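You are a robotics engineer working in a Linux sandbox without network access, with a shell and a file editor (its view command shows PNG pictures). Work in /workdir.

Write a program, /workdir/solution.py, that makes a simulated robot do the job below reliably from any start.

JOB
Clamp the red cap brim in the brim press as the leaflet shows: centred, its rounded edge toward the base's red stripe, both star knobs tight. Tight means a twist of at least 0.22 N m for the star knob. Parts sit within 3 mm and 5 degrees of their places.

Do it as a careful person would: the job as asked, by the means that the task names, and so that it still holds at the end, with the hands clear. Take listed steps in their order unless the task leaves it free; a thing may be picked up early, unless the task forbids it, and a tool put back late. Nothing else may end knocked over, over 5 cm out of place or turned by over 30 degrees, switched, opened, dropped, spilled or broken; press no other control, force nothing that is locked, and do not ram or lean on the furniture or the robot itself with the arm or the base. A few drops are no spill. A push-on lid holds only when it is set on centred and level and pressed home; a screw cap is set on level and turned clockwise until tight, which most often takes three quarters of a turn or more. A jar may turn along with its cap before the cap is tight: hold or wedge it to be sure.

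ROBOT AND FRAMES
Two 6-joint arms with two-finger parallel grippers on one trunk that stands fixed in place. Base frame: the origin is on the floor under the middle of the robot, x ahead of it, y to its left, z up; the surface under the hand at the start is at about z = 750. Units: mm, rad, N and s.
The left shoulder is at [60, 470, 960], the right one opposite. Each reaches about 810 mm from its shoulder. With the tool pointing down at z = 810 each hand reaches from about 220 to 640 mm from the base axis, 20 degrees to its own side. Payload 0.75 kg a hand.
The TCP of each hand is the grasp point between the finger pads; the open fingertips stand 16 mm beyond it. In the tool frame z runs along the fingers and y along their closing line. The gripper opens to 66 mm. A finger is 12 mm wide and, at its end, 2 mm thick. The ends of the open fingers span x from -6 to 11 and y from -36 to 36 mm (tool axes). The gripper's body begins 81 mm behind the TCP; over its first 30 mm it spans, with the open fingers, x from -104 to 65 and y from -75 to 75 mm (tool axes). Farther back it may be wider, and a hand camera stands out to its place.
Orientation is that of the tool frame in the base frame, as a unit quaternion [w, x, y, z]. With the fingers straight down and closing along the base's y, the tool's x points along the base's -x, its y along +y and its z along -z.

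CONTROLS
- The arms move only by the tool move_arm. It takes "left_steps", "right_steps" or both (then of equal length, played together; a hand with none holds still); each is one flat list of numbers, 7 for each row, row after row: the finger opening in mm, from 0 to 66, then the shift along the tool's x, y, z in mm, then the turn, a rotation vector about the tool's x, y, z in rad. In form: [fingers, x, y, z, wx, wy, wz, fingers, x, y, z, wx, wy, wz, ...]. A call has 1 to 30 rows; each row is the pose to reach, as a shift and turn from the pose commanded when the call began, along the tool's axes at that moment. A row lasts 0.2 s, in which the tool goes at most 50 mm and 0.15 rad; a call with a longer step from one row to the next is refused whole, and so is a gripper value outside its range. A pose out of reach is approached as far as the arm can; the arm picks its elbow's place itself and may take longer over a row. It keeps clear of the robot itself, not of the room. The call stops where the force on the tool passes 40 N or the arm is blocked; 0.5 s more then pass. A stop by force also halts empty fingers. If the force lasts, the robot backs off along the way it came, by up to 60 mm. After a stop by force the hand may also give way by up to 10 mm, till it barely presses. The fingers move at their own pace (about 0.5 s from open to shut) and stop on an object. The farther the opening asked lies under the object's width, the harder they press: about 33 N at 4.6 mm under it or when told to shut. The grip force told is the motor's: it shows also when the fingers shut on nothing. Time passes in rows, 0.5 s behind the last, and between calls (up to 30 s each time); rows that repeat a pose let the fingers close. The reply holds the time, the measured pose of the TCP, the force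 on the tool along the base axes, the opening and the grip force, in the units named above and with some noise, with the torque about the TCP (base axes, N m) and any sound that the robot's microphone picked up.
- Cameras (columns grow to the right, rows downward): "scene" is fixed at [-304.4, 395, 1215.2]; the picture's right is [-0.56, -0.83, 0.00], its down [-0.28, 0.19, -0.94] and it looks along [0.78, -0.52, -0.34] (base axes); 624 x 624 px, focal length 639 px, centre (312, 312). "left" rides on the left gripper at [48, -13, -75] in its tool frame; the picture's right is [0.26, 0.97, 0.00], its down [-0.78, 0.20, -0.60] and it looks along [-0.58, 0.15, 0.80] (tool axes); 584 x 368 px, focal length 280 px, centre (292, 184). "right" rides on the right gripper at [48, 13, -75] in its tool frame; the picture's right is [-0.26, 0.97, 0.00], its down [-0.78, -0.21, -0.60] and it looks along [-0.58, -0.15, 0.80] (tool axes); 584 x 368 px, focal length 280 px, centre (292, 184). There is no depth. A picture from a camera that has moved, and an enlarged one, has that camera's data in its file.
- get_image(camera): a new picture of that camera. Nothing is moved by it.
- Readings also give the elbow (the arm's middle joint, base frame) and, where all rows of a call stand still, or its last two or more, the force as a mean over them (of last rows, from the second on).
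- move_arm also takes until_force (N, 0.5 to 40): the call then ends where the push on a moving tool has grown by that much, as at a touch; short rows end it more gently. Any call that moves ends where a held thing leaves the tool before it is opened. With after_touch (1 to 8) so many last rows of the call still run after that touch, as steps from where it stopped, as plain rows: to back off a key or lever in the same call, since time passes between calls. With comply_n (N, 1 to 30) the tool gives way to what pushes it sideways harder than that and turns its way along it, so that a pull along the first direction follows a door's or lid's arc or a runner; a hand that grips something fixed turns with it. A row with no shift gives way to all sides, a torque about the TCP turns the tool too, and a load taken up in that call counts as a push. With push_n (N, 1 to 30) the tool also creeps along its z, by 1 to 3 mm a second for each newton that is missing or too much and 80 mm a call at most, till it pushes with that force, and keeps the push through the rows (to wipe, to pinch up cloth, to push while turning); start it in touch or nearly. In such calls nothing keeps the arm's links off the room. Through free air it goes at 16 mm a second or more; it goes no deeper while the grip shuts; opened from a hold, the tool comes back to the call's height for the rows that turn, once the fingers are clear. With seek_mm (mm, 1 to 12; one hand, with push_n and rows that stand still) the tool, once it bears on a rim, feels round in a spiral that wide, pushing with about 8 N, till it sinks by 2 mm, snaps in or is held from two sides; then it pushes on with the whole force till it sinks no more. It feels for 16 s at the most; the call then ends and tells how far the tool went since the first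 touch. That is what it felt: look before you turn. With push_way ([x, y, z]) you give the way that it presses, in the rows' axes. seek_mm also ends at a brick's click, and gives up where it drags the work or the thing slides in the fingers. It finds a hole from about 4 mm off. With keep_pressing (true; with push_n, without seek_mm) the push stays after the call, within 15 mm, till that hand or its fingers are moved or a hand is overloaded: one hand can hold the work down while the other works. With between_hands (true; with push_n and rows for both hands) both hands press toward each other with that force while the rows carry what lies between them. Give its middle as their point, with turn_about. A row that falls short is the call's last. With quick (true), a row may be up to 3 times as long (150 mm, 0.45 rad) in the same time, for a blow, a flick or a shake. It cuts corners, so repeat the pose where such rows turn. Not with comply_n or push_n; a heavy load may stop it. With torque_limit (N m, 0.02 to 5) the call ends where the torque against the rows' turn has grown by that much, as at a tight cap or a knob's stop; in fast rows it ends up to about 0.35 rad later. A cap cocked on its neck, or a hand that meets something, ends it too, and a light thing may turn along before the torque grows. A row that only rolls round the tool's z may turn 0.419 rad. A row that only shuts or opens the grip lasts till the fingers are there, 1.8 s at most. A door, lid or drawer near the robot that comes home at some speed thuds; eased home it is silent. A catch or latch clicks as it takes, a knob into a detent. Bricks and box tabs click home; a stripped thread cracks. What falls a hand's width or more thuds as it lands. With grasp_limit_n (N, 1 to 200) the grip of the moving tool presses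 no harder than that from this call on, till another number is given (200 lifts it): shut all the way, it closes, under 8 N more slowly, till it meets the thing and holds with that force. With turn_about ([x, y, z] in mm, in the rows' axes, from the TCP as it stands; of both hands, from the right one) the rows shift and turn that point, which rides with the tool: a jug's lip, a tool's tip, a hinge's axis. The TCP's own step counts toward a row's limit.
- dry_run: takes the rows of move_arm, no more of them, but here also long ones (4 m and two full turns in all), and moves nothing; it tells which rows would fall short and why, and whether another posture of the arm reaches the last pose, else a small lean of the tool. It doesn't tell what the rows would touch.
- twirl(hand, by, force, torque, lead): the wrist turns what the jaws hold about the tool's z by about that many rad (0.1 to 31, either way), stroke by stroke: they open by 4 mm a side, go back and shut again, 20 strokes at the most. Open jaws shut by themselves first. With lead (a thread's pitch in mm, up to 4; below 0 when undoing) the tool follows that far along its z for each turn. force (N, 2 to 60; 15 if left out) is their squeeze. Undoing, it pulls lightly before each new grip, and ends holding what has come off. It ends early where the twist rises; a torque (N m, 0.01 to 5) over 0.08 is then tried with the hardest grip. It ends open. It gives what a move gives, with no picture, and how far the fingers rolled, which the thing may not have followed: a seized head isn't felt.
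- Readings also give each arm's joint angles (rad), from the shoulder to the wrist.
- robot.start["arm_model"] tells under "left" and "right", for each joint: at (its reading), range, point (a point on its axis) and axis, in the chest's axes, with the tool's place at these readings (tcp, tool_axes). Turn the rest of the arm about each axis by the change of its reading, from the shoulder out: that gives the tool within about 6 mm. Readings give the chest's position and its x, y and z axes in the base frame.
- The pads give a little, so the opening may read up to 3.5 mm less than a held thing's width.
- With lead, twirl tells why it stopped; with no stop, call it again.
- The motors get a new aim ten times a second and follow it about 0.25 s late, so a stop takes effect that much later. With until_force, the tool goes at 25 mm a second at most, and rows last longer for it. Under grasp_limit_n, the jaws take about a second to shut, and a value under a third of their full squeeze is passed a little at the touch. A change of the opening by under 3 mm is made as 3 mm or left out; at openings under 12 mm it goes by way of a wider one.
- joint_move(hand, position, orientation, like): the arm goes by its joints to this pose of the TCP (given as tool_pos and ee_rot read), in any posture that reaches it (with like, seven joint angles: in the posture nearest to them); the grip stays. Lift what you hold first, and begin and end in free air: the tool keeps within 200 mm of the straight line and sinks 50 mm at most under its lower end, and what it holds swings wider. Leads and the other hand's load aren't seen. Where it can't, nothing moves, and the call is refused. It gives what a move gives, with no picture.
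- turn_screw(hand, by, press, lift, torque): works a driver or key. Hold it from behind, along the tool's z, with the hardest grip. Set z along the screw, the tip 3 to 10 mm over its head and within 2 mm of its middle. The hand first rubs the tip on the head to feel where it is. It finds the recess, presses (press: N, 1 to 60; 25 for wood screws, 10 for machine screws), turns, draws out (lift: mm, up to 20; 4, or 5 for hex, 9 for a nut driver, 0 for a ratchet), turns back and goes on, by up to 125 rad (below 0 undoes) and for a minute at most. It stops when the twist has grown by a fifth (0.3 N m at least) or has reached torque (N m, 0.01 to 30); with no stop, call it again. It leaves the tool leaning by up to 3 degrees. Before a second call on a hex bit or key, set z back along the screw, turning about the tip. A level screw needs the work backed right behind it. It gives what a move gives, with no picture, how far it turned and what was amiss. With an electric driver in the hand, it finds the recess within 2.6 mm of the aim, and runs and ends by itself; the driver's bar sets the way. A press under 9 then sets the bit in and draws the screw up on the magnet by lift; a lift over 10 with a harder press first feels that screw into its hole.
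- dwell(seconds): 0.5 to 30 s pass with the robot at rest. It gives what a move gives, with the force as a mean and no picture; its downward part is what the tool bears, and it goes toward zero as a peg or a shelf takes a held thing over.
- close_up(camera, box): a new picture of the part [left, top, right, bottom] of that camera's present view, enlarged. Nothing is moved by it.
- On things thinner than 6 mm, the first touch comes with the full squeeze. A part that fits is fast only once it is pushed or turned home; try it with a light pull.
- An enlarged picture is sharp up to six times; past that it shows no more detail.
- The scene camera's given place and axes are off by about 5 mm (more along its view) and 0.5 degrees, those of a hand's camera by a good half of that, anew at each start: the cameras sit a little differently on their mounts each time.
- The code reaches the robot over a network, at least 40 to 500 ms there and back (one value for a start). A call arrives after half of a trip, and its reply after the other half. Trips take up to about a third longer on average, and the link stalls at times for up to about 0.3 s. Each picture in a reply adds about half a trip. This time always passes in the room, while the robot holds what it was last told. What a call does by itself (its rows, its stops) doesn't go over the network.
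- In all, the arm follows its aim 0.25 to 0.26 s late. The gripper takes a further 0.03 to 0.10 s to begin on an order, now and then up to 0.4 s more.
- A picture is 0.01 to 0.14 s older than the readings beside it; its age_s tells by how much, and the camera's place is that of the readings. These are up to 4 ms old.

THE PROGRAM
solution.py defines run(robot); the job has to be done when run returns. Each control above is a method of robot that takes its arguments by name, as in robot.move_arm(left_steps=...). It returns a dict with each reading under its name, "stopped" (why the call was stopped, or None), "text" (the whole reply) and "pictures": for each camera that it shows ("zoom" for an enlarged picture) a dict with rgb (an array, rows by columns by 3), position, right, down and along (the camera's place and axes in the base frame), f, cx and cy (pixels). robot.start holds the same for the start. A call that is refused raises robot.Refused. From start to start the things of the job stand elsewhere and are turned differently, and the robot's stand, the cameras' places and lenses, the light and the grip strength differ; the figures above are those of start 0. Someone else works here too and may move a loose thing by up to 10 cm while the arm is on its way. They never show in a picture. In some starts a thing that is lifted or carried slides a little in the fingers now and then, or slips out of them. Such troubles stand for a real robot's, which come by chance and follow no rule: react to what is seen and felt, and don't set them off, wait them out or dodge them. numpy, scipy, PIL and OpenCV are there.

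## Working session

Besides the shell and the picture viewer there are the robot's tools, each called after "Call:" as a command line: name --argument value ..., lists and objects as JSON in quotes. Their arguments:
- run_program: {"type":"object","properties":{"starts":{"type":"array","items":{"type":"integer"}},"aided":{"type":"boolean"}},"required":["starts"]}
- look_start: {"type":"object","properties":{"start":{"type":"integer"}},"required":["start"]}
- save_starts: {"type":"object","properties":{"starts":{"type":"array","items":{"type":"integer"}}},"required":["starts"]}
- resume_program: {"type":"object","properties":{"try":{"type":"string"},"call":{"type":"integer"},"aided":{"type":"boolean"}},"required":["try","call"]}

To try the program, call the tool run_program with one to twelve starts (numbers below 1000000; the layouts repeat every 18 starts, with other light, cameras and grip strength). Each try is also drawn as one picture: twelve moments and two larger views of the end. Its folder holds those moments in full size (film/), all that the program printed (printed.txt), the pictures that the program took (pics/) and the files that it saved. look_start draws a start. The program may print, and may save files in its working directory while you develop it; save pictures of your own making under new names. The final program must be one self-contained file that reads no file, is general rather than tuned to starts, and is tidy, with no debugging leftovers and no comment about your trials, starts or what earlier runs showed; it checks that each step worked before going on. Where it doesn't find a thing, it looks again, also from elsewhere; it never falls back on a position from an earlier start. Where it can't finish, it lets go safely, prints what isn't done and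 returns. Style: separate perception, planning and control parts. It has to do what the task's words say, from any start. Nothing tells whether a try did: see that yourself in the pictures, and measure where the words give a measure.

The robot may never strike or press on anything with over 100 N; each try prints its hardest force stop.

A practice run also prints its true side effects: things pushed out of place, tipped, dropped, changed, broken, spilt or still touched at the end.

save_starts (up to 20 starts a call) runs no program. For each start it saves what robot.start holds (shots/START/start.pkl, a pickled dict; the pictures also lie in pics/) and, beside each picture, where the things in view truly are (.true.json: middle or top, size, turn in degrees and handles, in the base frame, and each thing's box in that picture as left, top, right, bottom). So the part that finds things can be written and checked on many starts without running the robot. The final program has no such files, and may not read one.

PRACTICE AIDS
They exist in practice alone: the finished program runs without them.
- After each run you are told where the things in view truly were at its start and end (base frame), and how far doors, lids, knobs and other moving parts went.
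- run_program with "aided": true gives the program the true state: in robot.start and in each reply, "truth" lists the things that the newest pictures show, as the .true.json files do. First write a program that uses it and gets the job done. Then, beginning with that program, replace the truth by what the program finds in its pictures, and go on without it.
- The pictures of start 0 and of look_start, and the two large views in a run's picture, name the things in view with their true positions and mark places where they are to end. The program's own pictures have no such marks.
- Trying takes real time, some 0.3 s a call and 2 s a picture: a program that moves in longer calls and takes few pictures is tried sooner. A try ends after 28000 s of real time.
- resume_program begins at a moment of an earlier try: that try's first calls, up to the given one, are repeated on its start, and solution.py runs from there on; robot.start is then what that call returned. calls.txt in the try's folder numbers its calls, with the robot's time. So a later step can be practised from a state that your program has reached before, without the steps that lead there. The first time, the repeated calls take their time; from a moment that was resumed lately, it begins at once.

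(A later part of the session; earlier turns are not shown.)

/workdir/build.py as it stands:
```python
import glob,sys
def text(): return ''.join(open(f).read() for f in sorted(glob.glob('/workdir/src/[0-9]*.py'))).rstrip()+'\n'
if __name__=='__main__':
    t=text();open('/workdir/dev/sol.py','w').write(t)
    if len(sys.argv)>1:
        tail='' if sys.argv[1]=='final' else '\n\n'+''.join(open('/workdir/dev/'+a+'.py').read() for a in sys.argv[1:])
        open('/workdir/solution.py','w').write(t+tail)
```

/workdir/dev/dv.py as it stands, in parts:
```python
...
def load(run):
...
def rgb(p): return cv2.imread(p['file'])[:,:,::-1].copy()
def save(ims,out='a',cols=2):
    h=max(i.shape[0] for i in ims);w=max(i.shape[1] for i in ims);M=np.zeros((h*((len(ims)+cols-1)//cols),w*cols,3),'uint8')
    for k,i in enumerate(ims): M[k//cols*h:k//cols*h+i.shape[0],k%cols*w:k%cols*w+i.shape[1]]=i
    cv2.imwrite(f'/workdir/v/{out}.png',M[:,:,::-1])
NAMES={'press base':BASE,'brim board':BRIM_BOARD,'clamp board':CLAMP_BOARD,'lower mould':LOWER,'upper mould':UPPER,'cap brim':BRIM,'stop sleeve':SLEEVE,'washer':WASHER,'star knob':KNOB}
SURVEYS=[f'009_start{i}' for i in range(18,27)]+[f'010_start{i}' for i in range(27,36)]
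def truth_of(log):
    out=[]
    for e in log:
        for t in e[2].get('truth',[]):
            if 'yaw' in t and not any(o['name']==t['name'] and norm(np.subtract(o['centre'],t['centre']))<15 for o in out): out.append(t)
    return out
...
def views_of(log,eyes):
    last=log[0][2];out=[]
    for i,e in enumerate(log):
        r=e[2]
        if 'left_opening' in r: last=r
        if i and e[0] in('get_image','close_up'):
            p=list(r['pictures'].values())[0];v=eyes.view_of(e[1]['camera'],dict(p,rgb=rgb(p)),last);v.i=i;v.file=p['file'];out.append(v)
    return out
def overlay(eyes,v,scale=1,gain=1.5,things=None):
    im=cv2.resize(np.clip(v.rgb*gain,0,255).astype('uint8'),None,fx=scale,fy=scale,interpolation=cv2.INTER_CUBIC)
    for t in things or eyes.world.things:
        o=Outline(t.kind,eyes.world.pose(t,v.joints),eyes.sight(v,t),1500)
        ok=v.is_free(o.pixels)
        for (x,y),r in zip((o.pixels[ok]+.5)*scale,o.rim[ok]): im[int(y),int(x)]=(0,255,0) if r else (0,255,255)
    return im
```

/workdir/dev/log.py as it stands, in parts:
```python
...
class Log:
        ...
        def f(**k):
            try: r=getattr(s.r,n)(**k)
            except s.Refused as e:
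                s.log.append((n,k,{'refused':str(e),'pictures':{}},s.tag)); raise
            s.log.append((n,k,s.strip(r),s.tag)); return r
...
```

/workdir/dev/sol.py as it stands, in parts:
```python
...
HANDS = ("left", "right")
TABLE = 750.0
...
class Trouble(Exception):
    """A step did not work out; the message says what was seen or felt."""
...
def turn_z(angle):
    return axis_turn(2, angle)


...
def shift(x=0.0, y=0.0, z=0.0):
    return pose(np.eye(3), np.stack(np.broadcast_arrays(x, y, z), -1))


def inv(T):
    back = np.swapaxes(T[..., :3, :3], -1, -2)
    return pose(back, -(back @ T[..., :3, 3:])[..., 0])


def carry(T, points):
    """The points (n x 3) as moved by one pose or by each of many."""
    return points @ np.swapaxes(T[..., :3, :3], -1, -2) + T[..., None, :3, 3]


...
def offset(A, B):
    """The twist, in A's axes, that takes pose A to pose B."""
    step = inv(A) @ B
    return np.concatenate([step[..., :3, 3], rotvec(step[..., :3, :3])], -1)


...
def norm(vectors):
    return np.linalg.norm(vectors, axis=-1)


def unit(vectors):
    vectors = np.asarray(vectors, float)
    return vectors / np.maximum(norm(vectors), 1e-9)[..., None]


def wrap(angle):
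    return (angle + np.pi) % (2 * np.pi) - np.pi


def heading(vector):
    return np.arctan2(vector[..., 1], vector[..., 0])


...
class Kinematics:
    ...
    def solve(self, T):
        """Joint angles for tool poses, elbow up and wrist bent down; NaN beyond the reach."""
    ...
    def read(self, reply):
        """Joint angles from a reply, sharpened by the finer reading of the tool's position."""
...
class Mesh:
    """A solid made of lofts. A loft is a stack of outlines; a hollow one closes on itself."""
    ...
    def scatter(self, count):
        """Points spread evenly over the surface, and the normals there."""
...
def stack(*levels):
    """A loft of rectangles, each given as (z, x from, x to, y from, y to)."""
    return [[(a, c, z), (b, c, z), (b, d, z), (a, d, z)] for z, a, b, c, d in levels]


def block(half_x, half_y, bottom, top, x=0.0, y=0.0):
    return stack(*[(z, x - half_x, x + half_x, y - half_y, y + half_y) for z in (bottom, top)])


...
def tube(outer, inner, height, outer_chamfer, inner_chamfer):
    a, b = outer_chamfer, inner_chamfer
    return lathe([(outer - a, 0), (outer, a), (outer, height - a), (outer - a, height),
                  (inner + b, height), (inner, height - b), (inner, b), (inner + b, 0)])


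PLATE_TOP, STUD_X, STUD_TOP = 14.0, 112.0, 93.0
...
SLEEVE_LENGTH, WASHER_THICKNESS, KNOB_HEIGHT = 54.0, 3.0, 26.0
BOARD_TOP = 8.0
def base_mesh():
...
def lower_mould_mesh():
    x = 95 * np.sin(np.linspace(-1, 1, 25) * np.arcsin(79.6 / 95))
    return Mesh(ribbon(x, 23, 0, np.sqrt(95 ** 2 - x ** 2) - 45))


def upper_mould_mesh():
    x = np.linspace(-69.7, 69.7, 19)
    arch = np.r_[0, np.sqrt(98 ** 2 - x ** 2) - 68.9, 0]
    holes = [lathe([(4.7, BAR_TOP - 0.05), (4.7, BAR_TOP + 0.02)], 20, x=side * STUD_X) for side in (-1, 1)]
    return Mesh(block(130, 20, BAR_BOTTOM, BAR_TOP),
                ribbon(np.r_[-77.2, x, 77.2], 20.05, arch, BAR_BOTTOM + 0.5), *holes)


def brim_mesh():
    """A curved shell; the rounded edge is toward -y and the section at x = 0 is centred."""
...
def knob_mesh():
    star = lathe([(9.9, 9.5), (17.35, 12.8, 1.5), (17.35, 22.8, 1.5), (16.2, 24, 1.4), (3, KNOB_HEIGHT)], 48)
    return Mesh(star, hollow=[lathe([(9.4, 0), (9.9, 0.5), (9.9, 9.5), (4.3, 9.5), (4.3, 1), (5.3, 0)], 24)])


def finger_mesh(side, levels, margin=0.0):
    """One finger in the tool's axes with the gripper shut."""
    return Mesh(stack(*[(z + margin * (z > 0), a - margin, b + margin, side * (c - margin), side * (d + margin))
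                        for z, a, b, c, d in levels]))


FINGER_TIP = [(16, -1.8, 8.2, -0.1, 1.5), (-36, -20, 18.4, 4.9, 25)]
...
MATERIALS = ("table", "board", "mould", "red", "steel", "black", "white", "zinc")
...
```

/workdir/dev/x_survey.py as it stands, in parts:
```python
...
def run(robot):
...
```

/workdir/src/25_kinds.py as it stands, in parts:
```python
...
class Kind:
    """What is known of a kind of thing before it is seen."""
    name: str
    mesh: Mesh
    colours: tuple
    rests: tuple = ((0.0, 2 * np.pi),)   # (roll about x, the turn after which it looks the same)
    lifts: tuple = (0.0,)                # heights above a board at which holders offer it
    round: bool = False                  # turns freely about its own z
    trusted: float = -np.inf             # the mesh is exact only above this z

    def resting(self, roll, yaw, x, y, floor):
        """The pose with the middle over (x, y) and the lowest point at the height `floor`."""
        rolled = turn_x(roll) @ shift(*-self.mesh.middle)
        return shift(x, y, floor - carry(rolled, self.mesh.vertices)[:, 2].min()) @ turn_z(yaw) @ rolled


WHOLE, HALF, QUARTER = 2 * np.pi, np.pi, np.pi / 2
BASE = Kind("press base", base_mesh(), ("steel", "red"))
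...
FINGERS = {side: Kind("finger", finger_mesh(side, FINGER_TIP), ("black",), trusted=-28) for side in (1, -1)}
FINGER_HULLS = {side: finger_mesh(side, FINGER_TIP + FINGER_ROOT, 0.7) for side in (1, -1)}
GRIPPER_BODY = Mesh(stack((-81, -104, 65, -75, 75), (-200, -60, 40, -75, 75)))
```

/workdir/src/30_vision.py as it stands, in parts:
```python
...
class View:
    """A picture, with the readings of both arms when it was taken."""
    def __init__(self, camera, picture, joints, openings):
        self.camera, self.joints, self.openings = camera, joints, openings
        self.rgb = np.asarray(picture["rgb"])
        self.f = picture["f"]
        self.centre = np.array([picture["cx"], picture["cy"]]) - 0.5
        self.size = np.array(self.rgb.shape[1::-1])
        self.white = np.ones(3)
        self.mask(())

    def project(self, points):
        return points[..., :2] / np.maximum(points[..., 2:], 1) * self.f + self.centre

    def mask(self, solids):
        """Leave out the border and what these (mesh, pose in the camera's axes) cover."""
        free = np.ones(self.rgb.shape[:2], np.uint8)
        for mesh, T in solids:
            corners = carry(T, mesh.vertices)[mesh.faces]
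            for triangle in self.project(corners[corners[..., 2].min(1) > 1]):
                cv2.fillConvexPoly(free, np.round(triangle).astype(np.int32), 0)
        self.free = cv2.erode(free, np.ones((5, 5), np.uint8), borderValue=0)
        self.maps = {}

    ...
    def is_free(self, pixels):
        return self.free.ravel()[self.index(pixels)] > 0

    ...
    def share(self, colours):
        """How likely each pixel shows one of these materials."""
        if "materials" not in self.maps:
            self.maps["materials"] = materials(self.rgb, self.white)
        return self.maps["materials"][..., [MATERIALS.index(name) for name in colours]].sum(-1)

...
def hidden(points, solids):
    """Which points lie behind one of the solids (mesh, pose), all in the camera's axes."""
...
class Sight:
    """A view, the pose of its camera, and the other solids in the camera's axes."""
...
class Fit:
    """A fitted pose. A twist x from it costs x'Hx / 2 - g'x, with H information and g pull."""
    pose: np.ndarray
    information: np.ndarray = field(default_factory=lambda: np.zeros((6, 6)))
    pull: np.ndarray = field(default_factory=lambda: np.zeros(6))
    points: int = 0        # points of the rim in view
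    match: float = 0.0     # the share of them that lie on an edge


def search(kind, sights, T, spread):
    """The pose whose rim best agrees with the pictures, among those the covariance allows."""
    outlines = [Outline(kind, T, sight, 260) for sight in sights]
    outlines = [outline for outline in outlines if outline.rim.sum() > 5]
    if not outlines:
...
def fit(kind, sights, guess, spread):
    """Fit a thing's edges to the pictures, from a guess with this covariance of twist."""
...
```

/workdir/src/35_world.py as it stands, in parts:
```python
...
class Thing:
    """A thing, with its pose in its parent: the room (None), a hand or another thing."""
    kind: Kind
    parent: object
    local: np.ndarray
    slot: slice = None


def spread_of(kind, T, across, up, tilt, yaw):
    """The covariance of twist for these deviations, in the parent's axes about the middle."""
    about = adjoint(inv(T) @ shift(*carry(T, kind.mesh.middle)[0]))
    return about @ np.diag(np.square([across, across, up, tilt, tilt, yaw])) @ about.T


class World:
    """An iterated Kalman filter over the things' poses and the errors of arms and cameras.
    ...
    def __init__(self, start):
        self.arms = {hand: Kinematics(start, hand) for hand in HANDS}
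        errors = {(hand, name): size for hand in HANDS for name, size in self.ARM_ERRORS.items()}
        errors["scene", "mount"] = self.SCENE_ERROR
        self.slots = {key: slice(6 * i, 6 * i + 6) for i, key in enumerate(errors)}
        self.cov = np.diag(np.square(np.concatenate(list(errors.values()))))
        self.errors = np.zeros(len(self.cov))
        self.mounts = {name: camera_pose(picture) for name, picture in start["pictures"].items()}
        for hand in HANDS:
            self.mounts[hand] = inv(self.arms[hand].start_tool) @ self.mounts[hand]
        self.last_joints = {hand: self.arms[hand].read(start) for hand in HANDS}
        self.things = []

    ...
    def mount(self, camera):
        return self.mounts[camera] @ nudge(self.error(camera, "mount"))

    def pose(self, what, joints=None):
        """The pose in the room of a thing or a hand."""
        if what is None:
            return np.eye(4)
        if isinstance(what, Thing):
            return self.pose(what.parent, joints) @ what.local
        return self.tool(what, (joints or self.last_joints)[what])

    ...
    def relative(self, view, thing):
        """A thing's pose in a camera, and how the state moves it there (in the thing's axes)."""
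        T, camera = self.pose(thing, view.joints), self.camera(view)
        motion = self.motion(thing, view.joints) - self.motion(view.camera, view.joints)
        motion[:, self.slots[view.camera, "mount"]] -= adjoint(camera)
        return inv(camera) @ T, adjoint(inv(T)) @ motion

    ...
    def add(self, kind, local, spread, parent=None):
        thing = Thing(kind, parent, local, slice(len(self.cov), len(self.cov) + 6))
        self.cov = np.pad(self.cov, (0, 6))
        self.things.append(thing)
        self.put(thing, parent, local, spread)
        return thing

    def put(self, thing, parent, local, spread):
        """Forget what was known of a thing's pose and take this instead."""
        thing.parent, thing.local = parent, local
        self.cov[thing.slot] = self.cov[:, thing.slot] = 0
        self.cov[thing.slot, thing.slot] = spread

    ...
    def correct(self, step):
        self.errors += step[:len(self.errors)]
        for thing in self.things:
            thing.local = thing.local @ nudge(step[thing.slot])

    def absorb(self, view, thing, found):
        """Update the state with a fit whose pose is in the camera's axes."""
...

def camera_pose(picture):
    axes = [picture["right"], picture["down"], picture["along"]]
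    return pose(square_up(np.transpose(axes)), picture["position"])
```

```bash
cd /workdir && cat > src/28_colour.py <<'E'

# ======================================================================================
# Perception: colours
# ======================================================================================

# For each material, the mean of (log brightness, log red/green, log green/blue) relative
# to the table top, and the lower triangle of the root of their covariance.
COLOURS = {
    "table": ((-0.05, 0.00, 0.00), (0.220, 0.003, 0.019, 0.002, 0.008, 0.018)),
    "board": ((-0.31, 0.18, 0.41), (0.260, -0.008, 0.026, -0.028, 0.028, 0.036)),
    "mould": ((-0.48, 0.32, 0.48), (0.260, -0.029, 0.030, -0.054, 0.040, 0.042)),
    "stripe": ((-0.72, 0.80, 0.11), (0.180, -0.100, 0.120, -0.011, 0.011, 0.028)),
    "brim": ((-0.83, 0.90, -0.10), (0.230, -0.050, 0.070, 0.000, -0.011, 0.028)),
    "steel": ((-0.71, -0.09, 0.02), (0.200, 0.011, 0.022, 0.008, 0.004, 0.020)),
    "black": ((-1.25, -0.03, 0.05), (0.280, -0.004, 0.034, -0.003, 0.016, 0.038)),
    "white": ((0.05, 0.00, 0.13), (0.300, -0.032, 0.038, -0.040, 0.045, 0.024)),
    "zinc": ((-0.20, -0.03, 0.09), (0.220, 0.001, 0.019, -0.004, 0.007, 0.019)),
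    "brass": ((-0.75, 0.22, 0.75), (0.350, -0.010, 0.060, -0.030, 0.040, 0.130)),
}
HUES = np.array([[1 / 3, 1 / 3, 1 / 3], [1, -1, 0], [0, 1, -1]], np.float32)


def hues(rgb):
    return np.log(cv2.GaussianBlur(rgb.astype(np.float32), (0, 0), 0.8) + 3) @ HUES.T


def materials(rgb, table):
    """The probability of each material at each pixel, given the hues of the table top."""
    features = (hues(rgb) - np.float32(table)).reshape(-1, 3).T
    odds = {}
    for name, (mean, triangle) in COLOURS.items():
        root = np.zeros((3, 3), np.float32)
        root[np.tril_indices(3)] = triangle
        distance = np.square(np.linalg.inv(root) @ (features - np.float32(mean)[:, None])).sum(0)
        odds[name] = (1 + distance / 8) ** -5.5 / root.diagonal().prod()
    total = sum(odds.values()) + 0.3
    return {name: (value / total).reshape(rgb.shape[:2]).astype(np.float16) for name, value in odds.items()}


def table_hues(samples):
    """The commonest colour among the brighter, less yellow samples of the work area."""
    bright = samples[samples[:, 0] > np.quantile(samples[:, 0], 0.4)]
    warmth = bright[:, 1] + bright[:, 2]
    mode = np.median(bright[warmth < np.quantile(warmth, 0.4)], axis=0)
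    for _ in range(10):
        weights = np.exp(-0.5 * np.square((samples - mode) / (0.3, 0.04, 0.04)).sum(1))
        mode = weights @ samples / weights.sum()
    return mode

E
python - <<'E'
import re
s=open('/workdir/src/30_vision.py').read()
s=s.replace("        self.white = np.ones(3)\n","        self.table = np.zeros(3)\n")
s=s.replace('''materials(self.rgb, self.white)
        return self.maps["materials"][..., [MATERIALS.index(name) for name in colours]].sum(-1)''','''materials(self.rgb, self.table)
        return sum(self.maps["materials"][name].astype(np.float32) for name in colours)''')
s+='''
def colour_match(kind, sights, T):
    """How well the visible surface of a thing at pose T shows the colours it should."""
    points, normals = kind.surface
    agreed, counted = np.zeros((2, len(kind.coats)))
    for sight in sights:
        seen = inv(sight.camera) @ T
        spots = carry(seen, points)
        pixels = sight.view.project(spots)
        facing = -(unit(spots) * (normals @ seen[:3, :3].T)).sum(1)
        weights = np.where(facing > 0.2, facing, 0) * sight.view.is_free(pixels)
        weights[weights > 0] *= ~hidden(spots[weights > 0], [(kind.mesh, seen)] + sight.solids)
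        for i, (colours, where) in enumerate(kind.coats):
            share = sight.view.share(colours).ravel()[sight.view.index(pixels)]
            agreed[i] += (weights * share)[where(points)].sum()
            counted[i] += weights[where(points)].sum()
    return (agreed / np.maximum(counted, 1e-9)) @ np.sqrt(counted) / max(np.sqrt(counted).sum(), 1e-9)


# ======================================================================================
# Perception: searching the table for a kind of thing by its colours
# ======================================================================================

class Grid:
    """Square cells over a part of the table; maps on it are indexed [x, y]."""

    def __init__(self, low, high, cell):
        self.low, self.cell = np.array(low, float), cell
        self.shape = tuple(((high - self.low) // cell).astype(int) + 1)

    def index(self, points):
        cells = np.nan_to_num(np.round((points[..., :2] - self.low) / self.cell)).astype(int)
        return np.clip(cells[..., 0], 0, self.shape[0] - 1), np.clip(cells[..., 1], 0, self.shape[1] - 1)

    def point(self, i, j):
        return self.low + self.cell * np.stack([i, j], -1)

    def sample(self, sight, image, height):
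        """A picture's values at the cells raised to this height; zero behind the camera."""
        view = sight.view
        lens = np.array([[view.f, 0, view.centre[0]], [0, view.f, view.centre[1]], [0, 0, 1]])
        cells = np.array([[0, self.cell, self.low[0]], [self.cell, 0, self.low[1]], [0, 0, height], [0, 0, 1]])
        mapping = lens @ inv(sight.camera)[:3] @ cells
        i, j = np.ogrid[:self.shape[0], :self.shape[1]]
        ahead = mapping[2, 0] * j + mapping[2, 1] * i + mapping[2, 2] > 20
        return ahead * cv2.warpPerspective(image, mapping, self.shape[::-1],
                                           flags=cv2.INTER_LINEAR | cv2.WARP_INVERSE_MAP)


class ColourVolume:
    """For layers of cells above the table, how much of a colour all pictures show there."""
    LAYER = 7.0

    def __init__(self, sights, grid):
        self.sights, self.grid, self.layers, self.shares = sights, grid, {}, {}

    def layer(self, colours, number):
        if (colours, number) not in self.layers:
            if colours not in self.shares:
                self.shares[colours] = [s.view.free * (s.view.share(colours) if colours else np.float32(1))
                                        for s in self.sights]
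            total = sum(self.grid.sample(sight, share, TABLE + number * self.LAYER)
                        for sight, share in zip(self.sights, self.shares[colours]))
            self.layers[colours, number] = total / (self.layer((), number) + 0.3) if colours else total
        return self.layers[colours, number]

    def mean(self, colours, points):
        """For each cell, the mean share at these points taken relative to it."""
        total = np.zeros(self.grid.shape, np.float32)
        for x, y, z in points:
            i, j = int(round(x / self.grid.cell)), int(round(y / self.grid.cell))
            values = self.layer(colours, int(round((z - TABLE) / self.LAYER)))
            target = total[max(-i, 0):max(len(total) - i, 0), max(-j, 0):max(total.shape[1] - j, 0)]
            target += values[max(i, 0):, max(j, 0):][:target.shape[0], :target.shape[1]]
        return total / len(points)

    def proposals(self, kind, count):
        """Likely (score, roll, yaw, x, y) of a kind: its colours inside, and not around it."""
        points, normals = kind.surface
        out = []
        for roll, period in kind.rests:
            T = kind.resting(roll, 0, 0, 0, TABLE + (BOARD_TOP + kind.lifts[-1]) / 2)
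            upward = (normals @ T[:3, :3].T)[:, 2] > -0.5
            patches = [(colours, carry(T, points[where(points) & upward])) for colours, where in kind.coats]
            patches = [(colours, spots[::len(spots) // 24 + 1]) for colours, spots in patches if len(spots)]
            corners = carry(T, kind.mesh.vertices)
            rays = turn_z(np.arange(16) * WHOLE / 16 + 0.2)[:, :3, 0]
            reach = ((np.abs(corners[:, :2]).max(0) + 9) / np.abs(rays[:, :2])).min(1)
            around = rays * reach[:, None] + Z * corners[:, 2].mean()
            yaws = np.arange(0, max(period, 0.01), np.clip(7 / kind.mesh.radius, 0.1, WHOLE / 12))
            scores = np.array([np.mean([self.mean(colours, carry(turn, spots)) for colours, spots in patches], 0)
                               - 0.6 * self.mean(kind.colours, carry(turn, around)) for turn in turn_z(yaws)])
            best = scores.max(0)
            peaks = np.argwhere((best == ndimage.maximum_filter(best, 7)) & (best > 0.08))
            out += [(best[i, j], roll, yaws[scores[:, i, j].argmax()], *self.grid.point(i, j)) for i, j in peaks]
        return sorted(out, reverse=True)[:count]

'''
open('/workdir/src/30_vision.py','w').write(s)
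s=open('/workdir/src/25_kinds.py').read()
s=s.replace("    colours: tuple\n","    coats: tuple                         # (materials, the points of the surface that show them)\n")
s=s.replace('''    def resting(''','''    leans: bool = False                  # may lie aslant over the edge of a board

    @cached_property
    def colours(self):
        return tuple(name for colours, _ in self.coats for name in colours)

    @cached_property
    def surface(self):
        return self.mesh.scatter(400)

    def resting(''').replace("z\n\n    leans","z\n    leans")
a=s.index('WHOLE, HALF');b=s.index('FINGER_HULLS')
s=s[:a]+'''def all_over(*colours):
    return ((colours, lambda points: np.ones(len(points), bool)),)


WHOLE, HALF, QUARTER = 2 * np.pi, np.pi, np.pi / 2
BASE = Kind("press base", base_mesh(),
            ((("steel", "black"), lambda p: (p[:, 1] > -30) & (p[:, 2] < PLATE_TOP + 0.05)),
             (("stripe",), lambda p: (np.abs(p[:, 1] + 36) < 3) & (p[:, 2] > PLATE_TOP + 0.05))))
BRIM_BOARD = Kind("brim board", Mesh(block(130, 85, 0, BOARD_TOP)), all_over("board", "mould", "brim"), ((0, HALF),))
CLAMP_BOARD = Kind("clamp board", Mesh(block(145, 85, 0, BOARD_TOP)), all_over("board", "mould"), ((0, HALF),))
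LOWER = Kind("lower mould", lower_mould_mesh(), all_over("mould"), ((0, HALF), (QUARTER, WHOLE)), leans=True)
UPPER = Kind("upper mould", upper_mould_mesh(), all_over("mould"),
             ((0, HALF), (QUARTER, WHOLE), (HALF, HALF)), leans=True)
BRIM = Kind("brim", brim_mesh(), all_over("brim"), ((0, WHOLE), (HALF, WHOLE)), lifts=(0, 11), leans=True)
SLEEVE = Kind("sleeve", Mesh(hollow=[tube(10, 4.4, SLEEVE_LENGTH, 0.5, 1)]), all_over("white", "zinc"),
              ((0, 0), (QUARTER, HALF)), round=True)
WASHER = Kind("washer", Mesh(hollow=[tube(12, 4.35, WASHER_THICKNESS, 0.5, 0.5)]), all_over("zinc", "white"),
              ((0, 0),), lifts=(0, 10), round=True)
KNOB = Kind("star knob", knob_mesh(),
            ((("black", "steel"), lambda p: p[:, 2] > 9.6), (("brass",), lambda p: p[:, 2] < 9.4)),
            ((0, WHOLE / 6), (1.0, WHOLE), (QUARTER, WHOLE), (HALF, WHOLE / 6)))
FINGERS = {side: Kind("finger", finger_mesh(side, FINGER_TIP), all_over("black"), trusted=-28) for side in (1, -1)}
'''+s[b:]
open('/workdir/src/25_kinds.py','w').write(s)
s=open('/workdir/src/35_world.py').read()
s=s.replace("    slot: slice = None\n","    slot: slice = None\n    prior: tuple = None\n")
s=s.replace("        thing.parent, thing.local = parent, local\n","        thing.parent, thing.local, thing.prior = parent, local, (local, spread)\n")
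s=s.replace("        self.cov = np.diag(np.square(np.concatenate(list(errors.values()))))\n","        self.sizes = np.concatenate(list(errors.values()))\n        self.cov = np.diag(self.sizes ** 2)\n")
s=s.replace('''

def camera_pose''','''
    def slack_in(self, slope):
        """The covariance of a sighting's twist that no lasting error of the arms explains."""
        columns = [slope[:, self.slots[hand, "slack"]] * self.ARM_ERRORS["slack"] for hand in HANDS]
        return sum(part @ part.T for part in columns) + self.SIGHTING_ERROR

    def adjust(self, sightings, tolerances):
        """Solve afresh from the priors and many (view, thing, fit); odd ones lose their weight."""
        count = len(self.errors)
        for tolerance in tolerances:
            information, pull = np.zeros_like(self.cov), np.zeros(len(self.cov))
            information[:count, :count], pull[:count] = np.diag(self.sizes ** -2), -self.errors / self.sizes ** 2
            for thing in self.things:
                stiffness = information[thing.slot, thing.slot] = np.linalg.inv(thing.prior[1])
                pull[thing.slot] = -stiffness @ offset(thing.prior[0], thing.local)
            for view, thing, found in sightings:
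                T, slope = self.relative(view, thing)
                gain = np.linalg.inv(np.eye(6) + found.information @ self.slack_in(slope) * tolerance ** 2)
                for hand in HANDS:
                    slope[:, self.slots[hand, "slack"]] = 0
                miss = offset(found.pose, T)
                gain *= found.match ** 2 / (1 + miss @ gain @ found.information @ miss / 12)
                information += slope.T @ gain @ found.information @ slope
                pull += slope.T @ gain @ (found.pull - found.information @ miss)
            self.cov = np.linalg.inv(information)
            self.correct(self.cov @ pull)


def camera_pose''')
open('/workdir/src/35_world.py','w').write(s)
E
cat > src/40_eyes.py <<'E'

# ======================================================================================
# Perception: looking, tracking and finding
# ======================================================================================

WORK_AREA = ((130, -520), (770, 560))


class Eyes:
    """Takes pictures and keeps the world's estimate in step with them."""

    def __init__(self, link, world):
        self.link, self.world = link, world
        self.tables = {}

    def view_of(self, camera, picture, reply):
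        arms = self.world.arms
        joints = {hand: arms[hand].read(reply) for hand in HANDS}
        if camera in HANDS:
            exact = arms[camera].solve(camera_pose(picture) @ inv(self.world.mounts[camera]))
            if np.abs(exact - joints[camera]).max() < 0.02:
                joints[camera] = exact
        view = View(camera, picture, joints, {hand: reply[hand + "_opening"] for hand in HANDS})
        self.prepare(view)
        return view

    def prepare(self, view):
        """Mask the camera's own fingers and set its white balance."""
        view.table = self.tables.get(view.camera, view.table)
        if view.camera in HANDS:
            back = inv(self.world.mount(view.camera))
            view.mask([(hull, back @ shift(y=side * view.openings[view.camera] / 2))
                       for side, hull in FINGER_HULLS.items()])

    def sight(self, view, without=None):
        """What may hide a thing in this view: the other things and the other grippers."""
        world = self.world
        camera = world.camera(view)
        solids = [(thing.kind.mesh, world.pose(thing, view.joints))
                  for thing in world.things if thing is not without]
        for hand in sorted(set(HANDS) - {view.camera}):
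            tool = world.pose(hand, view.joints)
            solids += [(GRIPPER_BODY, tool)] + [(hull, tool @ shift(y=side * view.openings[hand] / 2))
                                                for side, hull in FINGER_HULLS.items()]
        return Sight(view, camera, [(mesh, inv(camera) @ T) for mesh, T in solids])

    # ---- things whose place is about known

    def measure(self, view, thing, doubt=0.0):
        """Fit a thing where it is expected; doubt widens the search by so many times the slack."""
        world = self.world
        T, slope = world.relative(view, thing)
        if not view.may_show(thing.kind.mesh, T):
            return Fit(T)
        solids = self.sight(view, thing).solids if thing.slot else []
        spread = 1.5 * slope @ world.cov @ slope.T + doubt ** 2 * world.slack_in(slope) + world.SIGHTING_ERROR
        return fit(thing.kind, [Sight(view, np.eye(4), solids)], T, spread)

    def track(self, view, thing):
        found = self.measure(view, thing)
        if found.good:
            self.world.absorb(view, thing, found)
        return found

    def finger_sightings(self, view):
        """The fingertips tell how the camera sits on its hand."""
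        view.mask(())
        fingers = [Thing(kind, view.camera, shift(y=side * view.openings[view.camera] / 2))
                   for side, kind in FINGERS.items()]
        return [(view, finger, self.measure(view, finger)) for finger in fingers]

    # ---- things whose place is not known

    def floor_under(self, x, y):
        """The height of the board, the base's plate or the table at a point."""
        for thing in self.world.things:
            if thing.kind in (BRIM_BOARD, CLAMP_BOARD, BASE):
                local = carry(inv(self.world.pose(thing)), np.array([[x, y, TABLE]]))[0]
                if (np.abs(local[:2]) < thing.kind.mesh.vertices.max(0)[:2]).all():
                    return TABLE + (PLATE_TOP if thing.kind is BASE else BOARD_TOP)
        return TABLE

    def best_sights(self, sights, kind, T, count):
        """The sights that show most of a thing at pose T."""
        def shown(sight):
            points = carry(inv(sight.camera) @ T, kind.surface[0][::10])
            free = sight.view.is_free(sight.view.project(points)) & (points[:, 2] > 20)
            free[free] = ~hidden(points[free], sight.solids)
            return free.mean() ** 2 * sight.view.f / norm(points.mean(0))

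        merits = np.array([shown(sight) for sight in sights])
        return [sights[i] for i in np.argsort(-merits)[:count] if merits[i] > 0.1 * merits.max()]

    def candidates(self, kind, views, area, count, without=None):
        """Scored poses of a kind in an area, best first and clear of one another."""
        sights = [self.sight(view, without) for view in views]
        volume = ColourVolume(sights, Grid(*area, 4 if kind.mesh.radius < 50 else 6))
        proposals = volume.proposals(kind, 3 + count * (len(kind.rests) + 1))
        scored = []
        for merit, roll, yaw, x, y in proposals:
            if merit < 0.4 * proposals[min(count, len(proposals)) - 1][0]:
                break
            for lift in kind.lifts:
                T = kind.resting(roll, yaw, x, y, self.floor_under(x, y) + lift)
                chosen = self.best_sights(sights, kind, T, 4)
                tilt = 0.1 if kind.leans else 0.03
                found = fit(kind, chosen, T, spread_of(kind, T, 4, 3, tilt, 0.08 + 2 / kind.mesh.radius))
                if found.points >= 20:
                    scored.append((found.match * (0.3 + 0.7 * colour_match(kind, chosen, found.pose)), found.pose))
        out = []
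        for score, T in sorted(scored, key=lambda entry: -entry[0]):
            if all(norm(kind.middle_at(T) - kind.middle_at(other)) > 19 for _, other in out):
                out.append((score, T))
        return out

    # ---- the first look round

    def balance(self, views):
        """Each camera's white balance, from the colour of the table top."""
        x, y = np.mgrid[250:600:6, -350:400:6].reshape(2, -1)
        points = np.c_[x, y, np.full(len(x), TABLE)]
        for camera in sorted({view.camera for view in views}):
            samples = []
            for view in (view for view in views if view.camera == camera):
                pixels = view.project(carry(inv(self.world.camera(view)), points))
                samples.append(hues(view.rgb).reshape(-1, 3)[view.index(pixels[view.is_free(pixels)])])
            self.tables[camera] = table_hues(np.vstack(samples))

    def find_boards(self, views):
        """The two largest patches of wood; the brim's board is the one with red over it."""
        volume = ColourVolume([self.sight(view) for view in views], Grid(*WORK_AREA, 8))
        places = [place[2:] for place in volume.proposals(BRIM_BOARD, 20)]
        places = places[:1] + [place for place in places if norm(np.subtract(place, places[0])[1:]) > 220][:1]
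        if len(places) < 2:
            raise Trouble("the two boards are not in view")
        red = ndimage.uniform_filter(volume.layer(("brim",), 6), 25)
        places.sort(key=lambda place: -red[volume.grid.index(np.array(place[1:]))])
        for kind, place in zip((BRIM_BOARD, CLAMP_BOARD), places):
            T = kind.resting(0, *place, TABLE)
            self.world.add(kind, T, spread_of(kind, T, 12, 0.2, 0.001, 0.08))

    def calibrate(self, views, fingers, doubt):
        """Fit all known things in all views, then solve for everything together."""
        sightings = fingers + [(view, thing, self.measure(view, thing, doubt))
                               for view in views for thing in self.world.things]
        self.world.adjust([entry for entry in sightings if entry[2].good], np.geomspace(doubt, 1, 5))
        return sightings

E
python - <<'E'
s=open('/workdir/src/30_vision.py').read()
s=s.replace('''    def mask(self, solids):''','''    def may_show(self, mesh, T):
        """Whether a solid at this pose in the camera's axes is in or near the picture."""
        points = carry(T, mesh.vertices)
        pixels = self.project(points[points[:, 2] > 15])
        return len(pixels) > 0 and (pixels.max(0) > 0).all() and (pixels.min(0) < self.size).all()

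    def mask(self, solids):''')
s=s.replace('''on an edge

''','''on an edge

    @property
    def good(self):
        return self.points >= 20 and self.match >= 0.55

''',1)
open('/workdir/src/30_vision.py','w').write(s)
s=open('/workdir/src/25_kinds.py').read()
s=s.replace('''    def resting(''','''    def middle_at(self, T):
        return carry(T, self.mesh.middle[None])[..., 0, :]

    def resting(''')
open('/workdir/src/25_kinds.py','w').write(s)
E
cat > dev/u5.py <<'E'
from dv import *
def err(W,t,tr):
    T=W.pose(t);c=t.kind.middle_at(T);best=min([x for x in tr if NAMES.get(x['name']) is t.kind],key=lambda x:norm(x['centre'][:2]-c[:2]))
    return c[:2]-best['centre'][:2],best
def survey(run,verbose=False):
    log=load(run);W=World(log[0][2]);E=Eyes(None,W);V=views_of(log,E);tr=truth_of(log);t0=time.time()
    H=[v for v in V if v.camera!='scene']
    fing=[]
    for h in HANDS:
        fing+=max((E.finger_sightings(v) for v in [v for v in V if v.camera==h][:3]),key=lambda s:sum(f.match for _,_,f in s))
    W.adjust(fing,[1,1])
    for v in V: E.prepare(v)
    E.balance(V)
    for v in V: E.prepare(v)
    E.find_boards(V);msg=[run[-2:],str([np.round(err(W,t,tr)[0]).tolist() for t in W.things])]
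    for d in(8,5):
        S=E.calibrate(V,fing,d)
    def show(S):
        for v in V: print(v.camera,' '.join('%s:%d/%.2f'%(t.kind.name[:3],f.points,f.match) for w,t,f in S if w is v and f.points))
    if verbose: show(S)
    t1=time.time()
    for group in([(BASE,1),(BRIM,1),(LOWER,1),(UPPER,1)],[(KNOB,2),(SLEEVE,2),(WASHER,2)]):
        for k,n in group:
            C=E.candidates(k,V,WORK_AREA,n);msg.append(k.name[:3]+' '+'/'.join('%d'%(100*c[0]) for c in C[:n+1]))
            for sc,T in C[:n]:
                if k is BASE: T=k.resting(0,heading(T[:3,0]),*T[:2,3],TABLE);W.add(k,T,spread_of(k,T,4,.2,.001,.03))
                else: W.add(k,T,spread_of(k,T,3,3,.08 if k.leans else .03,.05+1/k.mesh.radius))
        S=E.calibrate(V,fing,3)
    if verbose: show(S)
    bad=[]
    for t in W.things:
        e,b=err(W,t,tr);T=W.pose(t);tilt=np.degrees(np.arccos(T[2,2]));z=carry(T,t.kind.mesh.vertices)[:,2].max()
        dyaw=abs(wrap(heading(T[:3,0])-np.radians(b['yaw']))) if t.kind in(BASE,BRIM) else 0
        if norm(e)>8 or abs(tilt-b['tilt'])>6 or dyaw>.1 or (abs(z-b['foot_top_z'][1])>4 and 'board' not in t.kind.name): bad.append((t.kind.name,e.round().tolist(),round(tilt),b['tilt'],round(z),b['foot_top_z']))
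    print(*msg,'%.0f+%.0fs'%(t1-t0,time.time()-t1),'m%.2f'%(sum(f.match*f.points for _,_,f in S)/sum(f.points for _,_,f in S)),bad,flush=True)
    return W,E,V,S
if __name__=='__main__':
    for a in sys.argv[1:]:
        W,E,V,S=survey(SURVEYS[int(a)],len(sys.argv)==2)
        pickle.dump((W.errors,[(t.kind.name,t.local) for t in W.things],E.tables),open('cal_%s.pkl'%a,'wb'))
    if len(sys.argv)==2: save([overlay(E,v) for v in V[1:5]+V[7:11]])
E
python build.py && cd dev && export OMP_NUM_THREADS=1 && python u5.py 1
```

```text
scene bri:238/0.87 cla:387/0.92
left bri:203/0.78 cla:35/0.66
left bri:289/0.70
left fin:145/0.99 fin:175/0.98 bri:275/0.82
left bri:333/0.83
left bri:279/0.74
left bri:313/0.84 cla:45/1.00
right fin:171/1.00 fin:147/1.00 bri:7/1.00 cla:232/0.74
right bri:47/1.00 cla:240/0.81
right bri:3/1.00 cla:376/0.90
right bri:94/1.00 cla:262/0.84
right cla:256/0.58
right bri:50/1.00 cla:229/0.71
scene bri:165/0.96 cla:354/0.99 pre:453/0.70 bri:100/0.96 low:114/0.94 upp:349/0.78 sta:52/1.00 sta:64/0.91 sle:52/0.90 sle:42/0.83 was:40/0.75 was:39/0.87
left bri:155/0.99 cla:22/0.95 pre:338/0.84 bri:52/1.00 low:82/1.00 sta:39/1.00 sle:5/0.80
left bri:217/0.93 bri:127/1.00 low:162/0.93
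left fin:145/0.99 fin:175/0.98 bri:207/0.97 pre:413/0.74 bri:130/0.98 low:188/0.96
left bri:264/0.97 pre:136/0.76 bri:156/0.99 low:128/0.94
left bri:209/0.98 pre:85/0.55 bri:143/1.00 low:186/0.91
left bri:262/1.00 cla:47/1.00 pre:342/0.73 bri:112/1.00 low:93/0.94
right fin:171/1.00 fin:147/1.00 bri:6/1.00 cla:167/1.00 pre:409/0.66 upp:155/0.81 sta:49/0.94 sle:48/0.96 sle:54/0.94 was:36/0.94 was:13/1.00
right bri:46/0.98 cla:189/1.00 pre:379/0.70 bri:38/1.00 upp:100/0.83 sta:47/0.89 sta:39/1.00 sle:4/1.00 sle:23/0.83 was:38/1.00 was:14/0.93
right bri:3/1.00 cla:232/1.00 pre:31/1.00 upp:338/0.84 sta:17/1.00 sta:46/0.96 sle:59/0.95 sle:56/0.93 was:35/0.94 was:36/0.92
right bri:95/1.00 cla:216/1.00 pre:432/0.66 bri:42/1.00 upp:71/1.00 sta:47/1.00 sta:48/1.00 sle:29/0.93 sle:18/0.67 was:37/0.97
right cla:145/0.99 pre:463/0.64 upp:279/0.86 sta:48/1.00 was:37/0.95 was:33/0.94
right bri:50/1.00 cla:159/1.00 pre:356/0.64 upp:177/0.90 sta:16/1.00 sta:47/1.00 sle:23/1.00 sle:57/0.91 was:37/0.95 was:36/0.94
19 [[-19.0, -12.0], [-7.0, -3.0]] pre 39/16 bri 90 low 83/38 upp 69/26 sta 85/67/24 sle 89/84/46 was 86/81/41 7+13s m0.87 []
```

```bash
cd /workdir && ls -la src dev && wc -l src/* && cat build.py
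```

```text
dev:
total 6996
drwxr-xr-x 3 agent agent    4096 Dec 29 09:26 .
drwxr-xr-x 9 agent agent    4096 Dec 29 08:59 ..
-rw-r--r-- 1 agent agent    1792 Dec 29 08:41 G.json
drwxr-xr-x 2 agent agent    4096 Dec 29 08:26 __pycache__
-rw-r--r-- 1 agent agent     789 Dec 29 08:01 an1.py
-rw-r--r-- 1 agent agent    3681 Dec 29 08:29 ba.py
-rw-r--r-- 1 agent agent    2929 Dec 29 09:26 cal_1.pkl
-rw-r--r-- 1 agent agent  451094 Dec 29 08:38 cams.pkl
-rw-r--r-- 1 agent agent 6280117 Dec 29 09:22 colours.pkl
-rw-r--r-- 1 agent agent    2501 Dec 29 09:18 dv.py
-rw-r--r-- 1 agent agent    5499 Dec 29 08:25 eng.py
-rw-r--r-- 1 agent agent  130165 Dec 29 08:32 init.pkl
-rw-r--r-- 1 agent agent    4014 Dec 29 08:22 kin.py
-rw-r--r-- 1 agent agent     671 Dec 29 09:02 log.py
-rw-r--r-- 1 agent agent    3862 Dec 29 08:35 shapes.py
-rw-r--r-- 1 agent agent   54402 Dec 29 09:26 sol.py
-rw-r--r-- 1 agent agent  130361 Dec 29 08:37 state.pkl
-rw-r--r-- 1 agent agent     287 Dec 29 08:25 t1.py
-rw-r--r-- 1 agent agent     869 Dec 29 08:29 t2.py
-rw-r--r-- 1 agent agent    3999 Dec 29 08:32 t3.py
-rw-r--r-- 1 agent agent     382 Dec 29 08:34 t4.py
-rw-r--r-- 1 agent agent     972 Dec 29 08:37 t5.py
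-rw-r--r-- 1 agent agent    2859 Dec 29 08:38 t6.py
-rw-r--r-- 1 agent agent    2593 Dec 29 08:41 t7.py
-rw-r--r-- 1 agent agent    1031 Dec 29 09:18 u1.py
-rw-r--r-- 1 agent agent    2739 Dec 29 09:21 u2.py
-rw-r--r-- 1 agent agent     791 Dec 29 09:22 u3.py
-rw-r--r-- 1 agent agent     866 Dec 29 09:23 u4.py
-rw-r--r-- 1 agent agent    2423 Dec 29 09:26 u5.py
-rw-r--r-- 1 agent agent    2918 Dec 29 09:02 x_survey.py

src:
total 76
drwxr-xr-x 2 agent agent  4096 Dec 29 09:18 .
drwxr-xr-x 9 agent agent  4096 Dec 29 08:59 ..
-rw-r--r-- 1 agent agent   996 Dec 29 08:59 00_head.py
-rw-r--r-- 1 agent agent  7119 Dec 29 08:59 10_geometry.py
-rw-r--r-- 1 agent agent  6251 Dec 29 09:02 20_shapes.py
-rw-r--r-- 1 agent agent  3029 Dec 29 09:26 25_kinds.py
-rw-r--r-- 1 agent agent  2510 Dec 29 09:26 28_colour.py
-rw-r--r-- 1 agent agent 18218 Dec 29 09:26 30_vision.py
-rw-r--r-- 1 agent agent  8732 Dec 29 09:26 35_world.py
-rw-r--r-- 1 agent agent  7548 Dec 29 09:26 40_eyes.py
   29 src/00_head.py
  187 src/10_geometry.py
  131 src/20_shapes.py
   55 src/25_kinds.py
   49 src/28_colour.py
  350 src/30_vision.py
  186 src/35_world.py
  148 src/40_eyes.py
 1135 total
import glob,sys
def text(): return ''.join(open(f).read() for f in sorted(glob.glob('/workdir/src/[0-9]*.py'))).rstrip()+'\n'
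if __name__=='__main__':
    t=text();open('/workdir/dev/sol.py','w').write(t)
    if len(sys.argv)>1:
        tail='' if sys.argv[1]=='final' else '\n\n'+''.join(open('/workdir/dev/'+a+'.py').read() for a in sys.argv[1:])
        open('/workdir/solution.py','w').write(t+tail)
```

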